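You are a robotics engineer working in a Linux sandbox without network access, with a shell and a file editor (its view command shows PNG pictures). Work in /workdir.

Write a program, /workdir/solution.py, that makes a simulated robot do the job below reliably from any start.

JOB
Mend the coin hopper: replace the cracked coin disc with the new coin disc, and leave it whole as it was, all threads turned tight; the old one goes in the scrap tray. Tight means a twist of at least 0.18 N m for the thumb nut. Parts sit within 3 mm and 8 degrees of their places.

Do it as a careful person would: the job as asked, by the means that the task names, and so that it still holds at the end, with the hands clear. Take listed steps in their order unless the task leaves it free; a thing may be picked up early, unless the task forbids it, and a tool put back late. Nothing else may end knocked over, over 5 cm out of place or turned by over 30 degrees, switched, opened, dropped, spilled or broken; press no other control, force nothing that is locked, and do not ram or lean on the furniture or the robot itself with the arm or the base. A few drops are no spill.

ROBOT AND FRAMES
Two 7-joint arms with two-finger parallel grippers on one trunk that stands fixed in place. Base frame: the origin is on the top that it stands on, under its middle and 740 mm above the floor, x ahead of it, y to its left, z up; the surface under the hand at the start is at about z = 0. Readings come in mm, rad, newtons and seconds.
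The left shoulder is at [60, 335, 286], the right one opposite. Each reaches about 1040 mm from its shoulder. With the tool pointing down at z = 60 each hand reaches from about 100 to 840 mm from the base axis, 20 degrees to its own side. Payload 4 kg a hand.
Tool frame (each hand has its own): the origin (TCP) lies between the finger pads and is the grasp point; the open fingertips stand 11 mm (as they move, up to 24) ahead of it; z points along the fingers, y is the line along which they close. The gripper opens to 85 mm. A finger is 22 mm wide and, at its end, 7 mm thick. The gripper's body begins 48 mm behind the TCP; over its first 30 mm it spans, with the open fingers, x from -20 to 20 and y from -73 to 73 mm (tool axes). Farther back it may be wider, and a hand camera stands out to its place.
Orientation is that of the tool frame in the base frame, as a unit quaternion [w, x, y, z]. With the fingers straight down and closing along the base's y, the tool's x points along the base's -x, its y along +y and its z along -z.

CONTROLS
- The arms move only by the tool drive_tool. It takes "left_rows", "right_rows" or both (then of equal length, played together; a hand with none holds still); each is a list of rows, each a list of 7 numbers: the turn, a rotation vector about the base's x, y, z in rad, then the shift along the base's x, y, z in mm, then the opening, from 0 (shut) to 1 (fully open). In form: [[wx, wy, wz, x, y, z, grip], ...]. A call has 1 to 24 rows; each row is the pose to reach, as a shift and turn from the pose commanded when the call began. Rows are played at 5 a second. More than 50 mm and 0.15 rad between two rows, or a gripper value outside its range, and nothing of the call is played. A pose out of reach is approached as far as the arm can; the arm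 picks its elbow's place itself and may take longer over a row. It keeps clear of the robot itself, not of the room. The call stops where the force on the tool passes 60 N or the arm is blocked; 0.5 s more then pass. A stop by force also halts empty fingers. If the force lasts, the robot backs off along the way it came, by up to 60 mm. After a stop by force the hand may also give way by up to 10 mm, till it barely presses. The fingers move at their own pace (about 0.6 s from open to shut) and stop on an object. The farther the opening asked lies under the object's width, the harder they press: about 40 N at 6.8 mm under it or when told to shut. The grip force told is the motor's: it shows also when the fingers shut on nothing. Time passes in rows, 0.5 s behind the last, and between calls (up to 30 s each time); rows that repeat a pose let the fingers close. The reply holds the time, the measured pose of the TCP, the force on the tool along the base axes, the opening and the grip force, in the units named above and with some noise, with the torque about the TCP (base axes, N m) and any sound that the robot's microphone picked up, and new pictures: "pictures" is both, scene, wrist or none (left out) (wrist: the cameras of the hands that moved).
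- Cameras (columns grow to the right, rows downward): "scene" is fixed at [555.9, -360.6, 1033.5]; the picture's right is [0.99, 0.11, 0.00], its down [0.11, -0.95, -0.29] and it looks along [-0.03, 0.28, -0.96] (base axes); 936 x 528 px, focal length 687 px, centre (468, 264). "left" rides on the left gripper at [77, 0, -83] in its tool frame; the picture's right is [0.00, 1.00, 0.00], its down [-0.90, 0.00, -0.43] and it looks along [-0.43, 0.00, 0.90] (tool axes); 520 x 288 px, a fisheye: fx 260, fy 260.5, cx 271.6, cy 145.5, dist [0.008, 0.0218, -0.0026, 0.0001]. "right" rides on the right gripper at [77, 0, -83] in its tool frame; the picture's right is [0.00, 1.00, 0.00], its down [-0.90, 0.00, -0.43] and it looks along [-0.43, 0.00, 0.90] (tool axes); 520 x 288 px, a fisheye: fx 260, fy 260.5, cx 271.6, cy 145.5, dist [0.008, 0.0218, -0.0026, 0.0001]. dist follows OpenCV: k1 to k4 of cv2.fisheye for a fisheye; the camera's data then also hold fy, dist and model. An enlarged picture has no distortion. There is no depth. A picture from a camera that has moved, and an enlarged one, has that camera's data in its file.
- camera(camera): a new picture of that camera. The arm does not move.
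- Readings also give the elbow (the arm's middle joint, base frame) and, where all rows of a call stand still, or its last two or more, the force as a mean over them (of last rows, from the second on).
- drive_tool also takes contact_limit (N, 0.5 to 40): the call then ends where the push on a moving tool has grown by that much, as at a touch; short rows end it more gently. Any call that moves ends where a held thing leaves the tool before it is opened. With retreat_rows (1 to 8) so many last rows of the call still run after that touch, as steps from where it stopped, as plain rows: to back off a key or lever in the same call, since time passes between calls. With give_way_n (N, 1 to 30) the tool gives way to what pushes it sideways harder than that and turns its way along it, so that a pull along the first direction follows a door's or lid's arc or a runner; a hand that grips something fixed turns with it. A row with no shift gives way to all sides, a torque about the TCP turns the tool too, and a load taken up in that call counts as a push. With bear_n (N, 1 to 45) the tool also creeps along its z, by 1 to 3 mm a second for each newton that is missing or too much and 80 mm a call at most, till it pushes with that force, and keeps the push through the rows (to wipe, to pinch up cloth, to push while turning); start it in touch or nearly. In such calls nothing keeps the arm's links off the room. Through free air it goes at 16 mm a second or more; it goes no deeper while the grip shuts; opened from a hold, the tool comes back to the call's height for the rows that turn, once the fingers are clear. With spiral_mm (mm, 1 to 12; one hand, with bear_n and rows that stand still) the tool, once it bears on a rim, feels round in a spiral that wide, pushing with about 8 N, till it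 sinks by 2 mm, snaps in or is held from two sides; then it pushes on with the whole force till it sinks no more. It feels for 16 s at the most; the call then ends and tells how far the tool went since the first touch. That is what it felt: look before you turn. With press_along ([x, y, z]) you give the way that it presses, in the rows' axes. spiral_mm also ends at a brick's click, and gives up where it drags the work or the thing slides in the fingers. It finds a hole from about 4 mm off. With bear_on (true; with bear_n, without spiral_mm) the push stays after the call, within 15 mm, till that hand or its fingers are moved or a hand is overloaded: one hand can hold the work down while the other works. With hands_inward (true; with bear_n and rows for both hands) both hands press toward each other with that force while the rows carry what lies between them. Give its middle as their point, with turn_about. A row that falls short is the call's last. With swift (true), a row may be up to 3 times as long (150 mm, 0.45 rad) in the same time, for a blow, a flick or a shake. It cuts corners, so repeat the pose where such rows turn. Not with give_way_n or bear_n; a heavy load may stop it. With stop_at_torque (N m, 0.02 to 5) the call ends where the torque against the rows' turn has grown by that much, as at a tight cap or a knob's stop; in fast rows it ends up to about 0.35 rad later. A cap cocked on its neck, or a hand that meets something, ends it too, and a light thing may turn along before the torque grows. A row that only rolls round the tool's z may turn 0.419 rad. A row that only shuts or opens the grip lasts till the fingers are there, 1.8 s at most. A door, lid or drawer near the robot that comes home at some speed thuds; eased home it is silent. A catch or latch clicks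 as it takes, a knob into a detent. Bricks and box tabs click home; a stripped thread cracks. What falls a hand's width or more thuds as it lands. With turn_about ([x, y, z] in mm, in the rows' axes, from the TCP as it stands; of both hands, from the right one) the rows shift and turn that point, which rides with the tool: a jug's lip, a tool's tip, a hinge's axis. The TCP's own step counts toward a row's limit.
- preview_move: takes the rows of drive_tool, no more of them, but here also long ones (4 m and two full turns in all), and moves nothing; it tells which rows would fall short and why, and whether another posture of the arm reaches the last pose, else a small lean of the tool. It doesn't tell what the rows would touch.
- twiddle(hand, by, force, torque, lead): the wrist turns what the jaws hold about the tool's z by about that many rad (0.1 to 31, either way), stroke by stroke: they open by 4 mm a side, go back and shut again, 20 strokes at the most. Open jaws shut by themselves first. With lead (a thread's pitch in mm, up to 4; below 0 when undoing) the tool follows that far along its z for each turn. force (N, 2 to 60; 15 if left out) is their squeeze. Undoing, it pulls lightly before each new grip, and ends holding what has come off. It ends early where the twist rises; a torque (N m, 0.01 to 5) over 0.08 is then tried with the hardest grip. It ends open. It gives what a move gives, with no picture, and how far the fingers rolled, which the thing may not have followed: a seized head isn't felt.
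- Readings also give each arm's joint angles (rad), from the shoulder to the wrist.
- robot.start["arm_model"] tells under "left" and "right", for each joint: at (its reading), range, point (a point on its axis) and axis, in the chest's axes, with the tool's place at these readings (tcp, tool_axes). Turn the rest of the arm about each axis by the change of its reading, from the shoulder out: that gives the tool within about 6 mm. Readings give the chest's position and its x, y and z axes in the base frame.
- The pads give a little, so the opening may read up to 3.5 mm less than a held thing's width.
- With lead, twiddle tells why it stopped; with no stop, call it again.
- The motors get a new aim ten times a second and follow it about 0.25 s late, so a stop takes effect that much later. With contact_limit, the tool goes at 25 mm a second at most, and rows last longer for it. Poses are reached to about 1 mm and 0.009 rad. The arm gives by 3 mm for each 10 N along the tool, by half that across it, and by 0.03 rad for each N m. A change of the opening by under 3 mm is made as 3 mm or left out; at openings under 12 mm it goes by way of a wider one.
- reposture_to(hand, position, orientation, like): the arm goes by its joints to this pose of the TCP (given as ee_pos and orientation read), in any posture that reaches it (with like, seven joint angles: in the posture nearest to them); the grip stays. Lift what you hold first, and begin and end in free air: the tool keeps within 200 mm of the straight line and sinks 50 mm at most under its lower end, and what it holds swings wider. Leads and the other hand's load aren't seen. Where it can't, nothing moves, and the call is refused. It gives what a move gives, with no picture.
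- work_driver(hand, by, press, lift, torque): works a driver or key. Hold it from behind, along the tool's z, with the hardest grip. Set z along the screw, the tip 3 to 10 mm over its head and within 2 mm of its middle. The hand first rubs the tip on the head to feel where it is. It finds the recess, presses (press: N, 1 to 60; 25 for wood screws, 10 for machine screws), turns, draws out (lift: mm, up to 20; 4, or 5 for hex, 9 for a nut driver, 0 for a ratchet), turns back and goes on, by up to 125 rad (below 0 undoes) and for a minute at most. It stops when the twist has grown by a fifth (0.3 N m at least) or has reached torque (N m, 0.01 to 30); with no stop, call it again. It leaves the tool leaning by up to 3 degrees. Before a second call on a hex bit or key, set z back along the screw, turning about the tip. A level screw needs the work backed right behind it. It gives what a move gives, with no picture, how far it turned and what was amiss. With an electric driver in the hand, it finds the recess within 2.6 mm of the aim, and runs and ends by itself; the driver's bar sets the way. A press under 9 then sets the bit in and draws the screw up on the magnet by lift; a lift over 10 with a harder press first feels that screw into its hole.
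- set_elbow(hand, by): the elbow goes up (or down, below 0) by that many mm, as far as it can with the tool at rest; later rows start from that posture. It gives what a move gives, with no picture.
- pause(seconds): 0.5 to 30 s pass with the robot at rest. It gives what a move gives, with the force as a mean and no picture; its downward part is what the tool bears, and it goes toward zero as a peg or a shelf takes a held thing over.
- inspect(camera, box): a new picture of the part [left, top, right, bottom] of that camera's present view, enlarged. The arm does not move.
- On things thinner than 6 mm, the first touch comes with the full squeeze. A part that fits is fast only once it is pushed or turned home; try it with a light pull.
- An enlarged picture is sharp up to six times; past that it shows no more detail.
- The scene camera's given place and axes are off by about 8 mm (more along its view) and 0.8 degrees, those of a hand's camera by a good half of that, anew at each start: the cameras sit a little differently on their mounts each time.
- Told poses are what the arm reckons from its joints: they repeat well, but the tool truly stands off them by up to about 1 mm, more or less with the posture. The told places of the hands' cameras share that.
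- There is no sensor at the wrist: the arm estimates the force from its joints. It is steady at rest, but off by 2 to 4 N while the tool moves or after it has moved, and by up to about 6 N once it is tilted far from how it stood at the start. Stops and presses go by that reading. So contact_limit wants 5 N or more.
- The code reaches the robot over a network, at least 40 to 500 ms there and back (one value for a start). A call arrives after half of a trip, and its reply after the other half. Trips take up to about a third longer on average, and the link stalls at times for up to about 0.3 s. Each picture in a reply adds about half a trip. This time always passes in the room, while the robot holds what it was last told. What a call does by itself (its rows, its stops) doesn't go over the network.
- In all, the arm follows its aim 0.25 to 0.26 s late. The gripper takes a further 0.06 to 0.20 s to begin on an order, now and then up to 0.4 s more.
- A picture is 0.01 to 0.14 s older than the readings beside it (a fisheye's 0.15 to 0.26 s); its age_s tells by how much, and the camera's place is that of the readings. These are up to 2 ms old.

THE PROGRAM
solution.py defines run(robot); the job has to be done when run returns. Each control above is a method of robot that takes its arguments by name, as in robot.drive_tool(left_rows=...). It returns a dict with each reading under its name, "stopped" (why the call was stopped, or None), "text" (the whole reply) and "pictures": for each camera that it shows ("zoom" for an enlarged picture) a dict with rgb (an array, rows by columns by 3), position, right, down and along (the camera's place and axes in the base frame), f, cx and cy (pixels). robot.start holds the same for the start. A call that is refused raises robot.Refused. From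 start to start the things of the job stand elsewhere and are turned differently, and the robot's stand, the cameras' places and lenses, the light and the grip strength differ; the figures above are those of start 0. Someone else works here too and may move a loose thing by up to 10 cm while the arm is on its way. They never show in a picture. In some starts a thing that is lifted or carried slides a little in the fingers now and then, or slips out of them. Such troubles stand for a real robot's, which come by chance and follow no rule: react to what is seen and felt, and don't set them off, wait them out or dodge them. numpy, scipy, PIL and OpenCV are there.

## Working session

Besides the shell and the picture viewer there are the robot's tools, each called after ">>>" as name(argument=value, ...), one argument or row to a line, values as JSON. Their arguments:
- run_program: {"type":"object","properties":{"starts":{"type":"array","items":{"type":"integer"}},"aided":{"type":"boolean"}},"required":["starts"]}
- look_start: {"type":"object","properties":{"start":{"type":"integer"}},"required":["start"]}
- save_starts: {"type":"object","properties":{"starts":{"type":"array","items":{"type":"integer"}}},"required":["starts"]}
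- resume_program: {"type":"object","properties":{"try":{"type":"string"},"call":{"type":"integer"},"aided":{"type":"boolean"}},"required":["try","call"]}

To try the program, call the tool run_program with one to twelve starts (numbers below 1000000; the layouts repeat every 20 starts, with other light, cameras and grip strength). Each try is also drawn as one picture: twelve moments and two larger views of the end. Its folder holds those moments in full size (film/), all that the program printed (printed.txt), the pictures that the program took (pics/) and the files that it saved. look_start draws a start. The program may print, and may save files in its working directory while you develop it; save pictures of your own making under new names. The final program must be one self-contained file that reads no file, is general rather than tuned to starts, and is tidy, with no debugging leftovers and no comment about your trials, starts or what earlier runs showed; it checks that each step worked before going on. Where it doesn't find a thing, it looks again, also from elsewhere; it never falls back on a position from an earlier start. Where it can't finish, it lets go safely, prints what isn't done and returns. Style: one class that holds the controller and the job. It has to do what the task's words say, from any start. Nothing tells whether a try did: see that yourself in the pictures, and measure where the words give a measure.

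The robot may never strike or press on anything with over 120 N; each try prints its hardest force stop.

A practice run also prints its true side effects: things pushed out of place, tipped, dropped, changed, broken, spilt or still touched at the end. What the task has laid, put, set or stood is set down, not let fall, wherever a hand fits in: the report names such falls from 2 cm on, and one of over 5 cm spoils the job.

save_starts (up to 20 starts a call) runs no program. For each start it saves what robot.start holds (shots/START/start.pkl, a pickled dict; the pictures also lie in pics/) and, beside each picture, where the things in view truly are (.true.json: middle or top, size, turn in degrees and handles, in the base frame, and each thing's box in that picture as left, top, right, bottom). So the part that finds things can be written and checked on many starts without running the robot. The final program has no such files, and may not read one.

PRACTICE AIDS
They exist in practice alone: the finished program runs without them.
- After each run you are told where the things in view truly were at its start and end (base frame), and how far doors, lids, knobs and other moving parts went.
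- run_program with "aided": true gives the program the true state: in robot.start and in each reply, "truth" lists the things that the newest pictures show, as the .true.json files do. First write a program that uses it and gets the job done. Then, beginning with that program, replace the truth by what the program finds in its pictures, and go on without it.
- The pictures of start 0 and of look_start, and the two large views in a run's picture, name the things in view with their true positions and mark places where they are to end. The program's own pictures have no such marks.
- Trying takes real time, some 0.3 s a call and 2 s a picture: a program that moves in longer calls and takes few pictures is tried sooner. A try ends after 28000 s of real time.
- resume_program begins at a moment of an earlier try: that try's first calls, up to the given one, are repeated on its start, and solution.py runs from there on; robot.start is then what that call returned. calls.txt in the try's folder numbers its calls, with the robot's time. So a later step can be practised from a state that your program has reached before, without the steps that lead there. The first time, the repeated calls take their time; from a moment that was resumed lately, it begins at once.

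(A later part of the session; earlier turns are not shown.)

```bash
cd /workdir && ls && wc -l src/* && ls runs | tail -8 && cat dev/drops2.py
```

```text
__pycache__
dev
exp
lay.py
m0.png
m1.png
m12.png
m16.png
m4.png
m8.png
pics
runs
shots
solution.py
src
src_bak_027
src_bak_033
src_bak_035
src_bak_037
src_bak_038
start0
v.png
   43 src/00_head.py
  109 src/10_geometry.py
  242 src/20_shapes.py
  276 src/30_vision.py
  156 src/40_arm.py
 1005 src/50_job.py
 1831 total
039_start3
039_start56
039_start75
039_start8
040_start12
040_start3
040_start56
040_start9

# ======================= DROP INJECTION (experiments only) =======================
_play = HopperRepair.play
_D = Record(rng=None, part=None, left=None, count={})
DROP_P = 1
def play(self, arm, poses, **options):
    D = _D
    if D.rng is None: D.rng = np.random.default_rng(int(abs(self.robot.start['left_ee_pos'][0] * 10)))
    part = arm.held
    if part is not D.part:
        D.part, D.left = part, None
        if part is not None and part.rescue and D.count.get((part.name, False), 0) < 1 and part.width == 24 and D.rng.random() < DROP_P:
            D.left = int(D.rng.integers(4, 7))
    free = part is not None and not part.seated and not options and gap(poses[-1], arm.aim) > 8
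    if free and D.left is not None:
        if D.left >= len(poses): D.left -= len(poses)
        else:
            k = D.left; D.left = None; key = (part.name, False); D.count[key] = D.count.get(key, 0) + (0.26 if part.kind == "stirrer" else 0.5)
            rows = [[*turn_between(arm.aim, p), *(p - arm.aim)[:3, 3], (0 if i < k - 1 else part.width + 8) / 85] for i, p in enumerate(poses[:k + 2])]
            self.read(self.robot.drive_tool(**{f"{arm.name}_rows": np.array(rows).tolist()})); arm.aim = poses[:k + 2][-1]
            self.robot.pause(seconds=2)
            for cam in ('scene', arm.name):
                self.robot.camera(camera=cam)
                L('   DROP', part.name, cam, 'from', carry(inv(self.things.hopper.pose), (arm.pose @ arm.hold)[:3, 3]).round(), 'to',
                  [(carry(inv(self.things.hopper.pose), t['centre']).round(), t['tilt']) for t in self.robot.truth if t['name'] == NAMES.get(part.name, part.name) and 'centre' in t])
            return _play(self, arm, [arm.aim])
    return _play(self, arm, poses, **options)
HopperRepair.play = play
```

```bash
cd /workdir && cat src/00_head.py src/10_geometry.py src/20_shapes.py
```

```text
"""Mend the coin hopper: replace its cracked coin disc and put it together again.

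Things are found by fitting models of their edges to pictures. One arm does all work on the
hopper, after calibrating its hand camera there; the other is parked, and helps only with a disc
or tray that the first can't reach. Lengths are in mm, angles in rad and poses are 4x4 matrices.

A step that goes amiss raises InterruptedError and is tried again once the hand is free and every
part is accounted for. RuntimeError ends the job.
"""
import math
from types import SimpleNamespace as Record

import cv2
import numpy as np
from numpy.linalg import inv, norm
from scipy.optimize import least_squares
from scipy.spatial.transform import Rotation

TURN = 2 * math.pi
UP = np.array([0.0, 0.0, 1.0])
ORIGIN = np.eye(4)

# The hopper's x runs through both studs, its y towards the leaflet and the wall behind it.
BODY, STUD = np.array([108, 58, 54]), 88
SEAT = {"disc": 46, "stirrer": 65, "cap": 80, "bowl": 54, "nut": 58}
PIN_TOP, STUD_TOP, TRAY_FLOOR = 92, 70, 4
PITCH, THREAD_TURNS, TIGHT = 1.0, 6, 0.18
BENCH = np.array([[-630, -380], [630, 450]])
PAGE_LEAN = math.radians(60)

# The arms.
SHOULDER = {"left": (60, 335, 286), "right": (60, -335, 286)}
UPPER_ARM, FOREARM, HAND = 421, 314, 310
FINGERTIP, FULL_OPENING = 24, 85
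DOWN = np.diag([1.0, -1.0, -1.0, 1.0])
HOVER, PARKED = 45, 400
TILTS = np.radians([0, 12, -12, 22, -22, 31, -31, 40, -40, 45, -45, 90, -90, 135, -135])

# How far a fit may shift and turn a thing: on the table, about level, seen roughly, or fallen.
LYING = (4, 4, 0.001, 1e-5, 1e-5, 0.1)
LOOSE = (4, 4, 4, 0.02, 0.02, 0.1)
ROUGH = (4, 4, 15, 0.02, 0.02, 0.1)
TUMBLED = (8, 8, 8, 0.15, 0.15, 0.1)


# ---------------------------------------------------------------- geometry

def frame(position=(0, 0, 0), yaw=0.0):
    """A 4x4 pose, turned about z."""
    return motion([*position, 0, 0, yaw])


def motion(step):
    """A 4x4 pose from a shift and a rotation vector."""
    pose = np.eye(4)
    pose[:3, 3] = step[:3]
    pose[:3, :3] = Rotation.from_rotvec(step[3:]).as_matrix()
    return pose


def carry(pose, points):
    return np.asarray(points, float) @ pose[:3, :3].T + pose[:3, 3]


def shifted(pose, shift):
    return frame(shift) @ pose


def raised(pose, height):
    return shifted(pose, (0, 0, height))


def backed(tool, length):
    """A tool pose drawn back along the fingers."""
    return tool @ frame(-length * UP)


def turn_between(start, end):
    return Rotation.from_matrix(end[:3, :3] @ start[:3, :3].T).as_rotvec()


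def gap(first, second):
    return norm(first[:3, 3] - second[:3, 3])


def yaw_of(pose):
    return math.atan2(pose[1, 0] - pose[0, 1], pose[0, 0] + pose[1, 1])


def lean_of(pose):
    return math.acos(np.clip(pose[2, 2], -1, 1))


def swung(pose, axis):
    """A pose turned by the least that lays its z along an axis."""
    across = np.cross(pose[:3, 2], axis)
    turn = unit(across) * math.atan2(norm(across), pose[:3, 2] @ axis)
    return motion([*pose[:3, 3], *turn]) @ frame(-pose[:3, 3]) @ pose


def lies_flat(pose):
    return lean_of(pose) < 0.06 and pose[2, 3] < TRAY_FLOOR + 3


def wrap(angle, period=TURN):
    return (angle + period / 2) % period - period / 2


def unit(vectors):
    return vectors / (norm(vectors, axis=-1, keepdims=True) + 1e-9)


def grid(reach, step):
    """Level offsets on a square grid, up to a radius."""
    line = np.arange(-(reach // step), reach // step + 1) * step
    points = np.stack(np.meshgrid(line, line, [0.0]), -1).reshape(-1, 3)
    return points[norm(points, axis=1) <= reach + step / 2]


def block(pose, low, high, round_by=0.0):
    """A box with rounded edges; with no width it is a rod or a ball."""
    low, high = np.array(low, float), np.array(high, float)
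    return Record(inverse=inv(pose @ frame((low + high) / 2)), half=(high - low) / 2,
                  radius=round_by, drum=False)


def drum(pose, radius, low, high):
    """A cylinder along the z of a pose."""
    return Record(inverse=inv(pose @ frame((0, 0, (low + high) / 2))),
                  half=np.array([radius, (high - low) / 2]), radius=0.0, drum=True)


def rod(start, end, radius):
    along = np.subtract(end, start)
    return block(swung(frame(start), along), (0, 0, 0), (0, 0, norm(along)), radius)


def distance(solids, points):
    """Signed distance from points to the nearest of the solids."""
    least = np.full(points.shape[:-1], 1e3)
    for solid in solids:
        local = np.abs(carry(solid.inverse, points))
        if solid.drum:
            local = np.stack([np.hypot(local[..., 0], local[..., 1]), local[..., 2]], -1)
        over = local - solid.half
        away = norm(np.maximum(over, 0), axis=-1) + np.minimum(over.max(-1), 0)
        least = np.minimum(least, away - solid.radius)
    return least


def placed(solid, pose):
    return Record(**{**vars(solid), "inverse": solid.inverse @ inv(pose)})


# ---------------------------------------------------------------- shapes
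# An edge is a row: a point, its tangent, the way that its wall faces (x and y), and whether its
# level face looks up or down (z). It shows where one of the two does; if it has neither, always.
# A part's origin is the middle of its underside.

def ring(radius, height, centre=(0, 0), wall=0, face=0, spacing=1.5):
    angles = np.linspace(0, TURN, max(24, int(TURN * radius / spacing)), endpoint=False)
    out = np.column_stack([np.cos(angles), np.sin(angles), 0 * angles])
    return np.hstack([out * radius + [*centre, height], np.cross(UP, out),
                      out * wall + UP * (face or -abs(wall))])


def line(start, end, wall=0, face=0, spacing=1.5):
    along = np.subtract(end, start)
    count = max(3, int(norm(along) / spacing))
    points = start + along * (np.arange(count)[:, None] + 1) / (count + 1)
    rest = np.r_[unit(along), np.cross(unit(along), UP) * wall + UP * (face or -abs(wall))]
    return np.hstack([points, np.tile(rest, (count, 1))])


def square(half, height, part=1.0, **style):
    side = line((half, -half * part, height), (half, half * part, height), **style)
    return repeated(side, 4)


def repeated(edges, times):
    """Edges copied round the z axis."""
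    turns = [frame(yaw=TURN * k / times)[:3, :3] for k in range(times)]
    return np.vstack([(edges.reshape(-1, 3) @ turn.T).reshape(-1, 9) for turn in turns])


def moved(edges, shift):
    return edges + np.r_[shift, np.zeros(6)]


def mirrored(edges):
    return np.vstack([edges, edges * np.tile([1, -1, 1], 3)])


def nut_shape():
    edges = [ring(13.07, 17, spacing=1), ring(3.25, 17, spacing=0.6), ring(13, 5, wall=1, spacing=1),
             ring(7.8, 0, wall=1, spacing=0.8), ring(3.25, 0.5, face=-1)]
    solids = [drum(ORIGIN, 14.2, 5.8, 16.2), drum(ORIGIN, 7.9, 0.4, 5)]
    return Record(edges=np.vstack(edges), solids=solids, colour="yellow", period=0,
                  radius=14, height=17, step=1.5, tint=0.2)


def cap_shape():
    edges = [ring(11, 16, spacing=1), ring(8, 19, spacing=1), ring(11, 0, spacing=1)]
    return Record(edges=np.vstack(edges), solids=[drum(ORIGIN, 11, 0, 16), drum(ORIGIN, 8, 0, 19)],
                  colour="yellow", period=0, radius=11, height=19, step=1.5, tint=0.2)


def stirrer_shape():
    flank = [line((13, 2.45, 11.7), (30, 2.45, 11.7), spacing=0.9),
             line((30, 2.45, 0.1), (13, 2.45, 0.1), wall=1, spacing=0.9),
             line((30.8, 2.45, 0), (30.8, 2.45, 11.7), spacing=2)]
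    blade = np.vstack([mirrored(np.vstack(flank)), line((31, -2, 11.5), (31, 2, 11.5), spacing=0.5)])
    edges = [ring(12, 14, spacing=1), ring(12, 0, wall=1, spacing=1), repeated(blade, 2),
             square(5.58, 14, face=1, spacing=0.9), square(5.58, 0, face=-1, spacing=0.9)]
    solids = [drum(ORIGIN, 12, 0, 14), block(ORIGIN, (-31, -2.4, 0), (31, 2.4, 11.7))]
    return Record(edges=np.vstack(edges), solids=solids, colour="red", period=TURN / 2,
                  radius=31, height=14, step=1.5, tint=0.15, postures=(0, TURN / 4, -TURN / 4))


def disc_shape(colour):
    edges = [ring(12, 19, face=1)]
    for face, plate, hub in ((1, 5, 19), (-1, 0, 0)):
        edges += [square(5.58, hub, face=face, spacing=0.9)]
        for wall in (0, 1):
            edges += [ring(41.5, plate, wall=wall, face=face, spacing=4),
                      repeated(ring(11.9, plate, (19, 19), wall=-wall, face=face, spacing=3), 4)]
    return Record(edges=np.vstack(edges), solids=[drum(ORIGIN, 12, 0, 19)], colour=colour,
                  period=TURN / 4, radius=42, height=19, step=2.5, tint=0.25, postures=(0, TURN / 2))


def bowl_shape():
    ear = [mirrored(line((32, 48.95, 3.5), (99, 12.75, 3.5), spacing=2)),
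           line((102, -8, 3.5), (102, 8, 3.5)), line((-28, 50.3, 3.5), (28, 50.3, 3.5), spacing=3),
           ring(4.3, 3.5, (88, 0), spacing=1)]
    edges = [ring(50.42, 54, spacing=3), ring(46.85, 54, spacing=3), repeated(np.vstack(ear), 2)]
    wall = [block(frame(yaw=yaw), (44, -12.5, 6), (48.5, 12.5, 53))
            for yaw in np.arange(12) * TURN / 12]
    return Record(edges=np.vstack(edges), solids=wall, colour="blue", period=TURN / 2,
                  radius=103, height=54, step=3, tint=0.3, postures=(0,))


def hopper_shape():
    """The whole hopper, as it looks with bowl and nuts on."""
    bowl, nut = bowl_shape(), nut_shape()
    nuts = repeated(moved(nut.edges[nut.edges[:, 2] == nut.height][::2], (STUD, 0, SEAT["nut"])), 2)
    edges = [moved(bowl.edges, (0, 0, SEAT["bowl"])), nuts,
             moved(cap_shape().edges[::2], (0, 0, SEAT["cap"]))]
    solids = [placed(solid, frame((0, 0, SEAT["bowl"]))) for solid in bowl.solids] \
        + [drum(frame((x, 0, SEAT["nut"])), 13, 0, 17) for x in (-STUD, STUD)]
    return Record(edges=np.vstack(edges), solids=solids, colour="blue", period=TURN / 2,
                  radius=110, height=108, step=3, tint=0.3)


def tray_shape():
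    """The tray is of one colour: its rim shows well on the far sides, its foot on the near ones."""
    corner = ring(10, 35, (52.3, 52.3), wall=-1)
    edges = [square(62.3, 35, 0.84, wall=-1, spacing=3), square(59.7, 35, 0.85, wall=-1, spacing=6),
             square(62.3, 0, 0.84, wall=1, spacing=2), repeated(corner[1:len(corner) // 4], 4)]
    return Record(edges=np.vstack(edges), solids=[], colour="red", period=TURN / 4,
                  radius=88, height=35, step=3, tint=0.25)


def leaflet_shape():
    """The outline and ruling of the leaflet's page, which leans back from its front foot."""
    strokes = [((x, 0), (x, 304)) for x in (-210, 210)] \
        + [((x, 8), (x, 277)) for x in (-101, 0, 101)] \
        + [((-210, y), (210, y)) for y in (0, 304)] + [((-202, 143.5), (202, 143.5))] \
        + [((113, y), (188, y)) for y in (50.5, 89.7)] \
        + [((x, 50), (x, 90)) for x in (113.3, 188.3)] \
        + [((-101, 218), (0, 189)), ((0, 210), (101, 181.5)), ((101, 200.5), (202, 172))]
    edges = np.vstack([line((*a, 0), (*b, 0), spacing=9) for a, b in strokes])
    edges = carry(motion([0, 0, 0, PAGE_LEAN, 0, 0]), edges.reshape(-1, 3)).reshape(-1, 9)
    return Record(edges=edges, solids=[], colour=None, period=TURN, radius=260, height=265, step=5)


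def make_things():
    """The things of the job.

    bulk is the room that one takes. The rest tells how it is gripped: the height of the
    fingertips over its underside, the jaws' opening round it and on it, and how far off its middle.
    A disc or the stirrer that has fallen over is rescued with other grips, by the rim or by the
    faces, and let go at a lean from which it tips onto its underside.
    """
    def thing(name, kind, shape, bulk, tips=0, opening=0, width=0, aside=0, rescue=None):
        return Record(name=name, kind=kind, shape=shape, bulk=bulk, tips=tips, jaws=(opening, width),
                      opening=opening, width=width, aside=aside, rescue=rescue, pose=None,
                      seat=None, seated=False, fitted=False, lost=False, seen_by=None)

    def nut(name):
        return thing(name, "nut", nut_shape(), [drum(ORIGIN, 14, 0, 17)], 3.8, 35, 27)

    def disc(name, colour):
        bulk = [drum(ORIGIN, 42, 0, 5), drum(ORIGIN, 12, 0, 19)]
        by_rim = frame(2.5 * UP) @ DOWN @ motion([0, 0, 0, 0, -2.27, 0]) @ frame(-5 * UP)
        return thing(name, "disc", disc_shape(colour), bulk, 7, 36, 24,
                     rescue=Record(grips=[by_rim], jaws=(FULL_OPENING, 82), lean=1.31))

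    stirrer = stirrer_shape()
    by_faces = [motion([0, 0, 7, roll, 0, 0]) @ frame(-26 * UP) for roll in stirrer.postures[1:]]
    page = motion([0, 0, 0, PAGE_LEAN, 0, 0])
    return Record(
        hopper=thing("hopper", "hopper", hopper_shape(),
                     [block(ORIGIN, BODY * (-1, -1, 0), BODY), drum(ORIGIN, 7, 0, PIN_TOP),
                      block(ORIGIN, (-128, -13, 0), (128, 13, 10)),
                      block(ORIGIN, (-22, -70, 0), (22, 70, 40))]
                     + [drum(frame((x, 0, 0)), 3, 0, STUD_TOP) for x in (-STUD, STUD)]),
        leaflet=thing("leaflet", "leaflet", leaflet_shape(),
                      [block(page, (-212, 0, -4), (212, 307, 2)),
                       block(ORIGIN, (-212, 0, 0), (212, 195, 3))]),
        tray=thing("scrap tray", "tray", tray_shape(),
                   [block(frame(yaw=yaw), (59, -63, 0), (63, 63, 35))
                    for yaw in np.arange(4) * TURN / 4]),
        new=disc("new coin disc", "white"), old=disc("cracked coin disc", "tan"),
        stirrer=thing("stirrer", "stirrer", stirrer, stirrer.solids, 3, 36, 24,
                      rescue=Record(grips=by_faces, jaws=(25, 14), lean=0.89)),
        cap=thing("spindle cap", "cap", cap_shape(), [drum(ORIGIN, 11, 0, 19)], 3, 35, 22),
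        bowl=thing("bowl", "bowl", bowl_shape(),
                   [drum(ORIGIN, 51, 0, 54), block(ORIGIN, (-102, -16, 0), (102, 16, 4)),
                    block(ORIGIN, (-72, -40, 0), (72, 40, 4))], 37, 22, 5, 48.6),
        first_nut=nut("first thumb nut"), second_nut=nut("second thumb nut"))


def bulk_of(thing):
    """The room that a thing takes on the bench, if its place is known."""
    return [] if thing.pose is None or thing.lost else [placed(solid, thing.pose) for solid in thing.bulk]


def grip_on(part, spin, tilt, side=1):
    """A tool pose in a part's axes.

    Tilted, the pads' lower corners take the grip. From an eighth of a turn on, the fingertips
    also stay off the table while the part lies on its side.
    """
    sine, cosine = math.sin(tilt), math.cos(tilt)
    tips, past = part.tips + 11 * abs(sine), 9.5 * sine
    if cosine < 0.72:
        tips = part.shape.height / 2 + 3 * cosine
        past = math.copysign(min(8, part.width / 2 - 1.5 - 11 * abs(cosine)), sine)
    return frame((0, 0, tips), spin) @ DOWN @ frame((past, side * part.aside, 0)) \
        @ motion([0, 0, 0, 0, tilt, 0]) @ frame((0, 0, -FINGERTIP))


def needs_rescue(part, pose):
    return part.rescue is not None and lean_of(pose) > 1.2


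def grips_from_above(part, pose, tilt, askew=False):
    """All grips of one tilt that come from above and end over what a part at a pose lies on.

    The grips for a rescue count as the most tilted.
    """
    spins = math.atan2(pose[2, 1], pose[2, 0] + 1e-3) + np.arange(24) * TURN / 24
    if needs_rescue(part, pose):
        grips = [frame(yaw=spin) @ grip for spin in spins for grip in part.rescue.grips
                 if tilt == TILTS[-1]]
    else:
        if part.shape.period == TURN / 2:
            spins = np.add.outer((0, TURN / 2), (0, -0.5, 0.5) if askew else 0).ravel()
        grips = [grip_on(part, spin, tilt, side) for spin in spins
                 for side in ((1, -1) if part.aside else (1,))
                 if abs(tilt) < 0.75 or not part.shape.period]
    grips = np.reshape(grips, (-1, 4, 4))
    rises = (pose @ grips)[:, 2]
    tips = rises[:, 2:] @ (fingertip(part.opening), 1) - np.abs(rises[:, :2]) @ (11, part.opening / 2 + 7)
    return grips[(rises[:, 2] < -0.62) & (tips > lowest(part.shape, pose))]


def lowest(shape, pose):
    return min(pose[2, 3], carry(pose, shape.edges[:, :3])[:, 2].min())


def resting(part, hold):
    """How a hand that isn't turned lays its part down: upright if it can, else on the side."""
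    pose = frame(-(DOWN @ hold)[:3, 3]) @ DOWN @ hold
    lean = 0 if pose[2, 2] > 0.55 else part.rescue.lean if part.rescue else TURN / 4
    pose = swung(pose, math.cos(lean) * UP + math.sin(lean) * unit(pose[:3, 2] * (1, 1, 0)))
    return raised(pose, -lowest(part.shape, pose))


def outline(part):
    """Points round a part, in its own axes."""
    if part.kind == "bowl":
        ears = [(x, y, 0) for x in (-102, 102) for y in (-11, 11)] \
            + [(x, y, 0) for x in (-66, 66) for y in (-31, 0, 31)]
        return np.vstack([ring(51, 0, spacing=20)[::2, :3], ring(51, 54, spacing=20)[::2, :3], ears])
    if part.kind == "stirrer":
        return np.vstack([ring(12, 0)[::6, :3], [(x, 0, 2) for x in (-31, -20, 20, 31)]])
    points = ring(part.shape.radius, 0, spacing=20)[::2, :3]
    return np.vstack([points, points[::2] / 2, [(0, 0, 0)]])


def crowding(room):
    """The cost of laying a part down with so little room round it."""
    return np.where(room > 18, (np.maximum(0, 60 - room) / 12) ** 2, np.inf)
```

```bash
cd /workdir && cat src/30_vision.py src/40_arm.py
```

```text
# ---------------------------------------------------------------- pictures

def make_view(picture, correction=np.eye(4)):
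    """A picture with its camera; the correction is the camera's true pose in the told one."""
    told = np.eye(4)
    told[:3, :3] = Rotation.from_matrix(
        np.column_stack([picture[axis] for axis in ("right", "down", "along")])).as_matrix()
    told[:3, 3] = picture["position"]
    return Record(rgb=cv2.GaussianBlur(np.float32(picture["rgb"]), (0, 0), 0.7), told=told,
                  pose=told @ correction, dist=picture.get("dist"), hidden=[],
                  focal=np.array([picture["f"], picture.get("fy", picture["f"])]),
                  centre=np.array([picture["cx"], picture["cy"]]) - 0.5)


def project(view, points, camera=None):
    local = carry(inv(view.pose if camera is None else camera), points)
    if view.dist is None:
        flat = local[..., :2] / np.maximum(local[..., 2:], 1e-3)
    else:
        angle = np.arctan2(norm(local[..., :2], axis=-1, keepdims=True), local[..., 2:])
        flat = unit(local[..., :2]) * angle * np.polyval([*view.dist[::-1], 1], angle ** 2)
    return flat * view.focal + view.centre


def inside(view, pixels, margin=2):
    size = np.array(view.rgb.shape[1::-1])
    return ((pixels >= margin) & (pixels <= size - 1 - margin)).all(-1)


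def sample(image, pixels):
    """Interpolated values at an array (rows, columns, 2) of pixels; zero outside the image."""
    return cv2.remap(image, np.float32(np.clip(pixels, -9, 9999)), None, cv2.INTER_LINEAR)


def pixels_per_mm(view, point):
    return view.focal[0] / norm(point - view.pose[:3, 3])


def contours(solid, camera):
    """The edges along which a drum turns away from a camera, if that sees it from the side."""
    towards = unit(carry(solid.inverse, camera))
    if not solid.drum or abs(towards[2]) > 0.7:
        return []
    side, along = solid.half[0] * unit(np.cross(UP, towards)), solid.half[1] * UP
    return [line(*carry(inv(solid.inverse), [point - along, point + along]), spacing=0.7)
            for point in (side, -side)]


def facing(edges, towards):
    """Which edges show from a direction in their own axes."""
    turned = edges[:, 6:] * towards
    return (turned[:, :2].sum(1) > 0) | (turned[:, 2] >= 0)


def visible_edges(view, shape, pose, every=1):
    """The rows of a shape's edges that face the camera and that nothing covers."""
    camera = view.pose[:3, 3]
    sides = [side for solid in shape.solids for side in contours(solid, carry(inv(pose), camera))]
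    edges = np.vstack([shape.edges, *sides])[::every]
    points = carry(pose, edges[:, :3])
    towards = unit(camera - points)
    rays = points[:, None] + towards[:, None] * np.geomspace(1.5, 110, 40)[:, None]
    depths = np.minimum(np.arange(30, 190, 3), norm(points - camera, axis=1)[:, None] - 1.5)
    clear = (distance(shape.solids, carry(inv(pose), rays)).min(1) > -0.2) \
        & (distance(view.hidden, camera - towards[:, None] * depths[..., None]).min(1) > 0.5)
    return edges[facing(edges, towards @ pose[:3, :3]) & clear]


def edge_normals(view, edges, pose):
    """Where edges fall in the picture, and the directions across them there."""
    pixels = project(view, carry(pose, edges[:, :3]))
    along = unit(project(view, carry(pose, edges[:, :3] + 0.2 * edges[:, 3:6])) - pixels)
    return pixels, np.column_stack([-along[:, 1], along[:, 0]])


def edge_field(view, blur):
    """Edge directions as complex numbers of the doubled angle, alike for weak and strong edges."""
    rgb = cv2.GaussianBlur(view.rgb, (0, 0), max(0.4, blur / 3))
    slope = (cv2.Sobel(rgb, -1, 1, 0) + 1j * cv2.Sobel(rgb, -1, 0, 1)) / 8
    power = (np.abs(slope) ** 2).sum(2)
    field = (slope ** 2).sum(2) / (power + 4 * np.median(power) + 6)
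    return cv2.GaussianBlur(np.float32(np.dstack([field.real, field.imag])), (0, 0), blur)


def search(view, shape, poses, offsets, step, count=3, apart=0):
    """The poses, each tried at all offsets, at which a shape's edges lie best on the picture's."""
    if not len(offsets):
        return []
    centre = poses[0][:3, 3] + offsets.mean(0)
    field = edge_field(view, max(0.7, 0.45 * step * pixels_per_mm(view, centre)))
    scores = np.zeros((len(poses), len(offsets)))
    for row, pose in zip(scores, poses):
        middle = shifted(pose, offsets.mean(0))
        edges = visible_edges(view, shape, middle, len(shape.edges) // 160 + 1)
        if len(edges) < 10:
            continue
        doubled = (edge_normals(view, edges, middle)[1] @ [1, 1j]) ** 2
        for first in range(0, len(offsets), 4000):
            points = carry(pose, edges[:, :3]) + offsets[first:first + 4000, None]
            values = sample(field, project(view, points))
            row[first:first + 4000] = (values[..., 0] @ doubled.real
                                       + values[..., 1] @ doubled.imag) / len(edges)
    best = []
    for _ in range(count):
        which, where = np.unravel_index(scores.argmax(), scores.shape)
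        if scores[which, where] < 0 and best:
            break
        best.append(shifted(poses[which], offsets[where]))
        alike = np.array(poses)[:, :3, 2] @ poses[which][:3, 2] > 0.992
        scores[np.ix_(alike, norm(offsets - offsets[where], axis=1) < max(apart, 1.6 * step))] = -1
    return best


def find_edges(view, pixels, normals, reach):
    """How far along its normal the nearest clear edge lies from each pixel, and its strength."""
    steps = np.arange(-math.ceil(reach) - 2, math.ceil(reach) + 2.1, 0.5)
    line = pixels[:, None] + normals[:, None] * steps[:, None]
    aside = 1.5 * (normals @ [[0, 1], [-1, 0]])[:, None]
    left, middle, right = (sample(view.rgb, line + k * aside) for k in (-1, 0, 1))
    colour = (left + middle + right) / 3
    slope = norm(colour[:, 2:] - colour[:, :-2], axis=2)
    slope = np.maximum(slope - 0.25 * norm(left - right, axis=2)[:, 1:-1], 0)
    before, here, after = slope[:, :-2], slope[:, 1:-1], slope[:, 2:]
    steps = steps[2:-2]
    merit = np.sqrt(here) * ((here >= before) & (here > after)) * np.exp(-(steps / reach) ** 2)
    index = np.arange(len(pixels)), merit.argmax(1)
    bend = before[index] - 2 * here[index] + after[index]
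    fine = np.clip(0.25 * (before[index] - after[index]) / np.minimum(bend, -1e-6), -0.5, 0.5)
    return steps[index[1]] + fine, here[index] * (merit[index] > 0)


def fit(view, shape, pose, freedom, reach=2.5):
    """Pull a shape onto the picture's edges.

    freedom gives the spread allowed in each of the six ways that the shape may shift and turn.
    The result holds the pose and the share of the edges in view that the picture bears out.
    """
    freedom = np.array([*freedom[:5], freedom[5] if shape.period else 1e-5])
    scale = pixels_per_mm(view, pose[:3, 3])
    state = np.zeros(6)

    def posed(values):
        return pose @ motion(values * freedom)

    for width in reach * np.array([1, 1, 0.6, 0.4, 0.25, 0.15, 0.1, 0.1]):
        width = max(2.0, width * scale)
        edges = visible_edges(view, shape, posed(state))
        pixels, normals = edge_normals(view, edges, posed(state))
        shown = inside(view, pixels, width + 3)
        if shown.sum() < 15:
            return Record(pose=pose, share=0.0, shown=0.0)
        edges, pixels, normals = edges[shown], pixels[shown], normals[shown]
        gap, strength = find_edges(view, pixels, normals, width)
        slopes = np.column_stack([
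            ((project(view, carry(posed(state + nudge), edges[:, :3])) - pixels) * normals).sum(1)
            for nudge in np.eye(6) * 1e-3]) * 1e3
        change = np.zeros(6)
        for spread in (0.7, 0.4, 0.3):
            miss = (gap - slopes @ change) / (spread * width)
            weight = strength ** 2 / (strength ** 2 + 25) / (1 + miss ** 2) ** 2 / width ** 2
            change = np.linalg.solve(slopes.T @ (slopes * weight[:, None]) + np.eye(6),
                                     slopes.T @ (gap * weight) - state)
        state += change
    good = (np.abs(gap - slopes @ change) < max(0.8, 0.2 * scale)) & (strength > 2.0)
    expected = facing(shape.edges, (0.2, 0.3, 1)).sum()
    return Record(pose=posed(state), share=good.mean(), shown=len(edges) / expected,
                  points=edges[good, :3])


def colour_mask(view, colour):
    """Where a wide picture has a colour, judged against the grey of the table."""
    hue, saturation, value = cv2.split(cv2.cvtColor(
        view.rgb / np.float32(np.median(view.rgb.reshape(-1, 3), axis=0) + 1), cv2.COLOR_RGB2HSV))
    if colour == "white":
        return np.float32((saturation < 0.25) & (value > 1.15))
    middle, spread, least = {"blue": (210, 30, 0.3), "yellow": (48, 18, 0.4),
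                             "red": (0, 18, 0.35), "tan": (38, 22, 0.2)}[colour]
    return np.float32((np.abs(wrap(hue - middle, 360)) < spread) & (saturation > least))


def turned_copies(shape, pose, spread=TURN):
    """A pose turned about its upright, finely enough for a search, up to spread either way."""
    span = min(spread, shape.period / 2)
    count = math.ceil(span * min(shape.radius, 150) / shape.step / 1.4)
    return [pose @ frame(yaw=span * k / max(count, 1))
            for k in range(-count, count + (span < shape.period / 2 or not count))]


def tumbled_copies(shape, pose):
    """A pose leaning about the thing's middle: any way if it is round, else near how it can rest."""
    middle = frame(shape.height / 2 * UP)
    level = frame((pose @ middle)[:3, 3], math.atan2(pose[1, 0], pose[0, 0]))
    postures, leans = (0,), grid(TURN / 2, 0.17)
    if shape.period:
        postures, leans = shape.postures, grid(30 / shape.radius, 8 / shape.radius)
    return [level @ motion([0, 0, 0, roll, 0, 0]) @ motion([0, 0, 0, *lean]) @ inv(middle)
            for roll in postures for lean in leans]


def locate(view, shape, pose, reach, freedom):
    """The best fit of a shape within some reach of a pose."""
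    step = max(min(shape.step, 2), 1.5 / pixels_per_mm(view, pose[:3, 3]))
    if freedom is TUMBLED:
        guesses, count = tumbled_copies(shape, pose), 30
    else:
        depths = 8 * np.arange(-round(freedom[2] / 5), round(freedom[2] / 5) + 1)
        guesses = [shifted(pose, depth * unit((pose - view.pose)[:3, 3])) for depth in depths]
        count = 3
    poses = [turned for guess in guesses
             for turned in turned_copies(shape, guess, reach / min(shape.radius, 100))]
    starts = [pose] + search(view, shape, poses, grid(reach, step), step, count)
    return max((fit(view, shape, start, freedom, 1.3 * step) for start in starts),
               key=lambda result: (result.share - 0.4) * result.shown)


def coloured_places(view, thing, places, others):
    """Those places at which a wide picture has a thing's colour, and no other thing explains it.

    The outline of a lost thing isn't known, so its place has to be near the middle of a patch.
    """
    shape, mask = thing.shape, colour_mask(view, thing.shape.colour)
    for other in others:
        if other is not thing and bulk_of(other) and other.shape.colour in (shape.colour, None):
            pixels = project(view, carry(other.pose, other.shape.edges[:, :3]))
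            cv2.fillConvexPoly(mask, cv2.convexHull(np.int32(np.clip(pixels, -9999, 9999))), 0)
    size = 0.4 * shape.radius * pixels_per_mm(view, places.mean(0))
    amount = cv2.GaussianBlur(mask, (0, 0), size)
    if thing.lost:
        amount *= amount > 0.7 * cv2.dilate(amount, np.ones((2 * int(size) + 3,) * 2))
    pixels = project(view, places + UP * shape.height / 2)
    found = np.concatenate([sample(amount, some[None])[0]
                            for some in np.array_split(pixels, len(pixels) // 30000 + 1)])
    return places[found > shape.tint]


def in_sight(view, places, solids):
    """Those places that the camera looks down on, and that none of the solids hides from it."""
    starts, gone = places + 10 * UP, np.zeros(len(places))
    rays = view.pose[:3, 3] - starts
    for _ in range(20):
        room = distance(solids, starts + unit(rays) * gone[:, None]) - 5
        gone = np.minimum(gone + np.maximum(room, 0), norm(rays, axis=1))
    return places[(room > 1) & (unit(rays)[:, 2] > 0.22)]


def grounded(view, shape, pose, floor=0):
    """A pose slid along the line of sight till it rests on a floor; level, if it nearly is."""
    middle = frame(0.7 * shape.height * UP)
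    if lean_of(pose) < 0.12:
        pose = swung(pose @ middle, UP) @ inv(middle)
    sight = (pose @ middle - view.pose)[:3, 3]
    return shifted(pose, sight * (floor - lowest(shape, pose)) / sight[2])


def solve_hand_eye(sightings, guess, shape):
    """The camera's true pose in its told one, and the pose of a thing seen from several sides.

    Each sighting is a told camera pose and the pose of the thing in that camera's axes.
    """
    middle = frame((0, 0, 0.75 * shape.height))
    lean_error = max(0.0015, 0.15 / shape.radius)

    def thing(values):
        return shifted(guess @ frame(yaw=values[8]), (*values[6:8], 0))

    def misses(values):
        rows = [values[:3] / 5, values[3:6] / 0.008]
        for told, relative in sightings:
            seen, wanted = told @ motion(values[:6]) @ relative @ middle, thing(values) @ middle
            rows += [(seen - wanted)[:3, 3] / 0.25, turn_between(wanted, seen) / lean_error]
        return np.concatenate(rows)

    result = least_squares(misses, np.zeros(9), x_scale=[1] * 3 + [0.01] * 3 + [1, 1, 0.01])
    return motion(result.x[:6]), thing(result.x), np.abs(result.fun[6:]).max()


# ---------------------------------------------------------------- the arm's build
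# A hand's coordinates are the bearing and distance of the TCP from the shoulder, its height, the
# roll of the tool (zero with the hand camera outward) and the tool's lean about its x and y.

def poses_at(arm, coordinates):
    bearing, radius, height, roll = coordinates[:, :4].T
    poses = np.tile(ORIGIN, (len(coordinates), 1, 1))
    poses[:, :3, :3] = (Rotation.from_rotvec(np.outer(bearing + roll, UP))
                        * Rotation.from_rotvec(np.c_[coordinates[:, 4:], 0 * roll])).as_matrix()
    poses[:, :3, 3] = np.c_[arm.shoulder[0] + radius * np.cos(bearing),
                            arm.shoulder[1] + radius * np.sin(bearing), height]
    return poses @ DOWN


def coordinates_of(arm, poses):
    out = poses[:, :3, 3] - arm.shoulder
    bearing = np.arctan2(out[:, 1], out[:, 0])
    axes = poses @ DOWN
    yaw = np.arctan2(axes[:, 1, 0] - axes[:, 0, 1], axes[:, 0, 0] + axes[:, 1, 1])
    lean = (Rotation.from_rotvec(np.outer(-yaw, UP))
            * Rotation.from_matrix(axes[:, :3, :3])).as_rotvec()
    return np.c_[bearing, np.hypot(out[:, 0], out[:, 1]), poses[:, 2, 3], wrap(yaw - bearing),
                 lean[:, :2]]


def upright_poses(arm, points, rolls):
    """Poses with the fingers straight down: every point at every roll."""
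    coordinates = coordinates_of(arm, np.array([frame(point) @ DOWN for point in points]))
    coordinates = np.repeat(coordinates, len(rolls), axis=0)
    coordinates[:, 3] = np.tile(rolls, len(points))
    return poses_at(arm, coordinates)


def elbow_circle(arm, poses):
    """The wrist, and the circle on which the elbow may lie: its middle, upward and side radius."""
    wrist = poses[:, :3, 3] - HAND * poses[:, :3, 2]
    span = np.clip(norm(wrist - arm.shoulder, axis=1, keepdims=True), 150, UPPER_ARM + FOREARM - 1)
    axis = unit(wrist - arm.shoulder)
    along = (UPPER_ARM ** 2 - FOREARM ** 2 + span ** 2) / (2 * span)
    upward = unit(UP - axis * axis[:, 2:]) * np.sqrt(UPPER_ARM ** 2 - along ** 2)
    return wrist, arm.shoulder + axis * along, upward, np.cross(axis, upward)


def elbow_swing(arm):
    """By what angle the elbow has swung from the top of its circle, and the circle's radius."""
    _, middle, upward, sideways = elbow_circle(arm, arm.pose[None])
    out = arm.elbow - middle[0]
    return math.atan2(out @ sideways[0], out @ upward[0]), norm(upward)


def reach_left(arm, poses):
    """How far poses lie within the reach of the arm with its elbow up; joint angles count as mm.

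    The elbow has to stay ahead of the shoulder: going round that winds its joints up.
    """
    wrist, middle, upward, _ = elbow_circle(arm, poses)
    span, upper_arm = norm(wrist - arm.shoulder, axis=1), middle + upward - arm.shoulder
    forearm, tool = unit(wrist - middle - upward), poses[:, :3, 2]
    hinge = unit(np.cross(forearm, tool))
    bend = np.arccos(np.clip((forearm * tool).sum(1), -1, 1))
    twist = (hinge * unit(np.cross(upper_arm, forearm))).sum(1)
    roll = np.arccos(np.clip(-(hinge * poses[:, :3, 1]).sum(1), -1, 1))
    heading = unit((wrist - arm.shoulder)[:, :2])
    bearing = np.abs(np.arctan2(heading[:, 1], heading[:, 0]))
    ahead = (upper_arm[:, :2] * heading).sum(1)
    return np.min([span - 252, 730 - span, ahead - 20, 200 * (2.0 - bend), 200 * (bend - 0.2),
                   200 * (twist - 0.3), np.maximum(100 * (2.95 - roll), -1), 200 * (2.4 - bearing)],
                  axis=0)


def hand_balls(opening):
    """Balls that fill the hand, as rows of a middle in the tool's axes and a radius."""
    half, tip = opening / 2, fingertip(opening)
    sides = [(0, half + 3, tip - 9, 9), (0, half + 7, tip - 27, 12), (0, half + 17, tip - 47, 18),
             (0, 50, -58, 25), (55, 24, -152, 28)]
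    middle = [(86, 0, -96, 23), (60, 0, -118, 18), (-38, 0, -110, 26), (0, 0, -85, 42)] \
        + [(0, 0, z, 47) for z in (-130, -190, -250, -310)]
    return np.vstack([np.repeat(sides, 2, axis=0) * np.tile([[1, 1, 1, 1], [1, -1, 1, 1]], (5, 1)),
                      middle])


def fingertip(opening):
    return np.interp(opening, [36, 60, FULL_OPENING], [FINGERTIP, 20, 11])


def body_balls(arm, poses, opening, swings, load=()):
    """Balls that fill the hand, what it carries and the arm, with the elbow swung sideways."""
    local = np.vstack([hand_balls(opening), *[np.r_[point, 0] for point in load]])
    middles = [local[:, :3] @ poses[:, :3, :3].transpose(0, 2, 1) + poses[:, None, :3, 3]]
    wrist, middle, upward, sideways = elbow_circle(arm, poses)
    for swing in swings:
        elbow = middle + upward * math.cos(swing) + sideways * math.sin(swing)
        middles += [(elbow + (end - elbow) * share)[:, None]
                    for end, shares in ((wrist, (0, 0.25, 0.5, 0.75)), (arm.shoulder, (0.2, 0.4)))
                    for share in shares]
    return np.concatenate(middles, axis=1), np.r_[local[:, 3], [48] * 6 * len(swings)]


def finger_blocks(tool, width):
    """The fingers, as they cover things from the hand camera."""
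    half, tip = width / 2, fingertip(width)
    return [block(side, low, high) for side in (tool, tool @ frame(yaw=TURN / 2))
            for low, high in (((-11.5, half, tip - 38), (11.5, half + 8, tip + 0.5)),
                              ((-14, half + 3, -60), (14, half + 30, tip - 9)))]


def trunk_solids():
    """The camera mast between the arms, and the columns that the arms stand on."""
    return [drum(ORIGIN, 50, 0, 55), block(ORIGIN, (-115, -28, 50), (73, 28, 112)),
            rod((-20, 0, 110), (-200, 0, 930), 20), rod((-170, -90, 930), (-170, 90, 930), 70)] \
        + [rod((x, y, 0), (x, y, z), 50) for x, y, z in SHOULDER.values()]


def between(start, end, shares):
    """Poses on the straight way from one pose to another."""
    shift, turn = (end - start)[:3, 3], turn_between(start, end)
    turned = [motion([0, 0, 0, *turn * share]) @ start for share in shares]
    for pose, share in zip(turned, shares):
        pose[:3, 3] = start[:3, 3] + shift * share
    return turned


def leg_poses(arm, start, end):
    """Poses at a row's spacing on the way between two sets of hand coordinates."""
    change = np.abs(end - start)
    length = math.hypot(change[0] * max(start[1], end[1]), *change[1:3])
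    turn = abs((end - start)[[0, 3]].sum()) + norm(change[4:])
    count = math.ceil(max(length / 42, turn / 0.13, change[3] / 0.2))
    return poses_at(arm, np.linspace(start, end, max(count, 1) + 1)[1:])


def lifted(place, height):
    """Hand coordinates lifted to a height, and drawn in or out to stay within reach there."""
    if height < place[2] + 3:
        return place
    wrist = height + HAND - SHOULDER["left"][2]
    nearest = 35 + math.sqrt(max(FOREARM ** 2 - (UPPER_ARM - wrist) ** 2, 0))
    farthest = math.sqrt(722 ** 2 - wrist ** 2) + HAND * math.sin(norm(place[4:]))
    return np.r_[place[0], np.clip(place[1], nearest, farthest), height, place[3:]]


def ways(start, end):
    """Ways between two sets of hand coordinates, as their corners: straight, then ever higher."""
    yield [start, end]
    low, high = sorted((start[2], end[2]))
    levels = np.array([110, 140, 165, 200, 250, 320, 380])
    for height in (high, *levels[levels > high], *levels[(levels > low) & (levels < high)][::-1]):
        first, last = lifted(start, height), lifted(end, height)
        yield [start, first, last, end]
        for detour in (-70, 70, -150, 150):
            yield [start, first, (first + last) / 2 + (0, detour, 0, 0, 0, 0), last, end]
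        for across, outward, _ in grid(25, 25) if height in (165, 250) else ():
            clear = start + (across / start[1], outward, 0, -across / start[1], 0, 0)
            yield [start, clear, lifted(clear, height), last, end]
```

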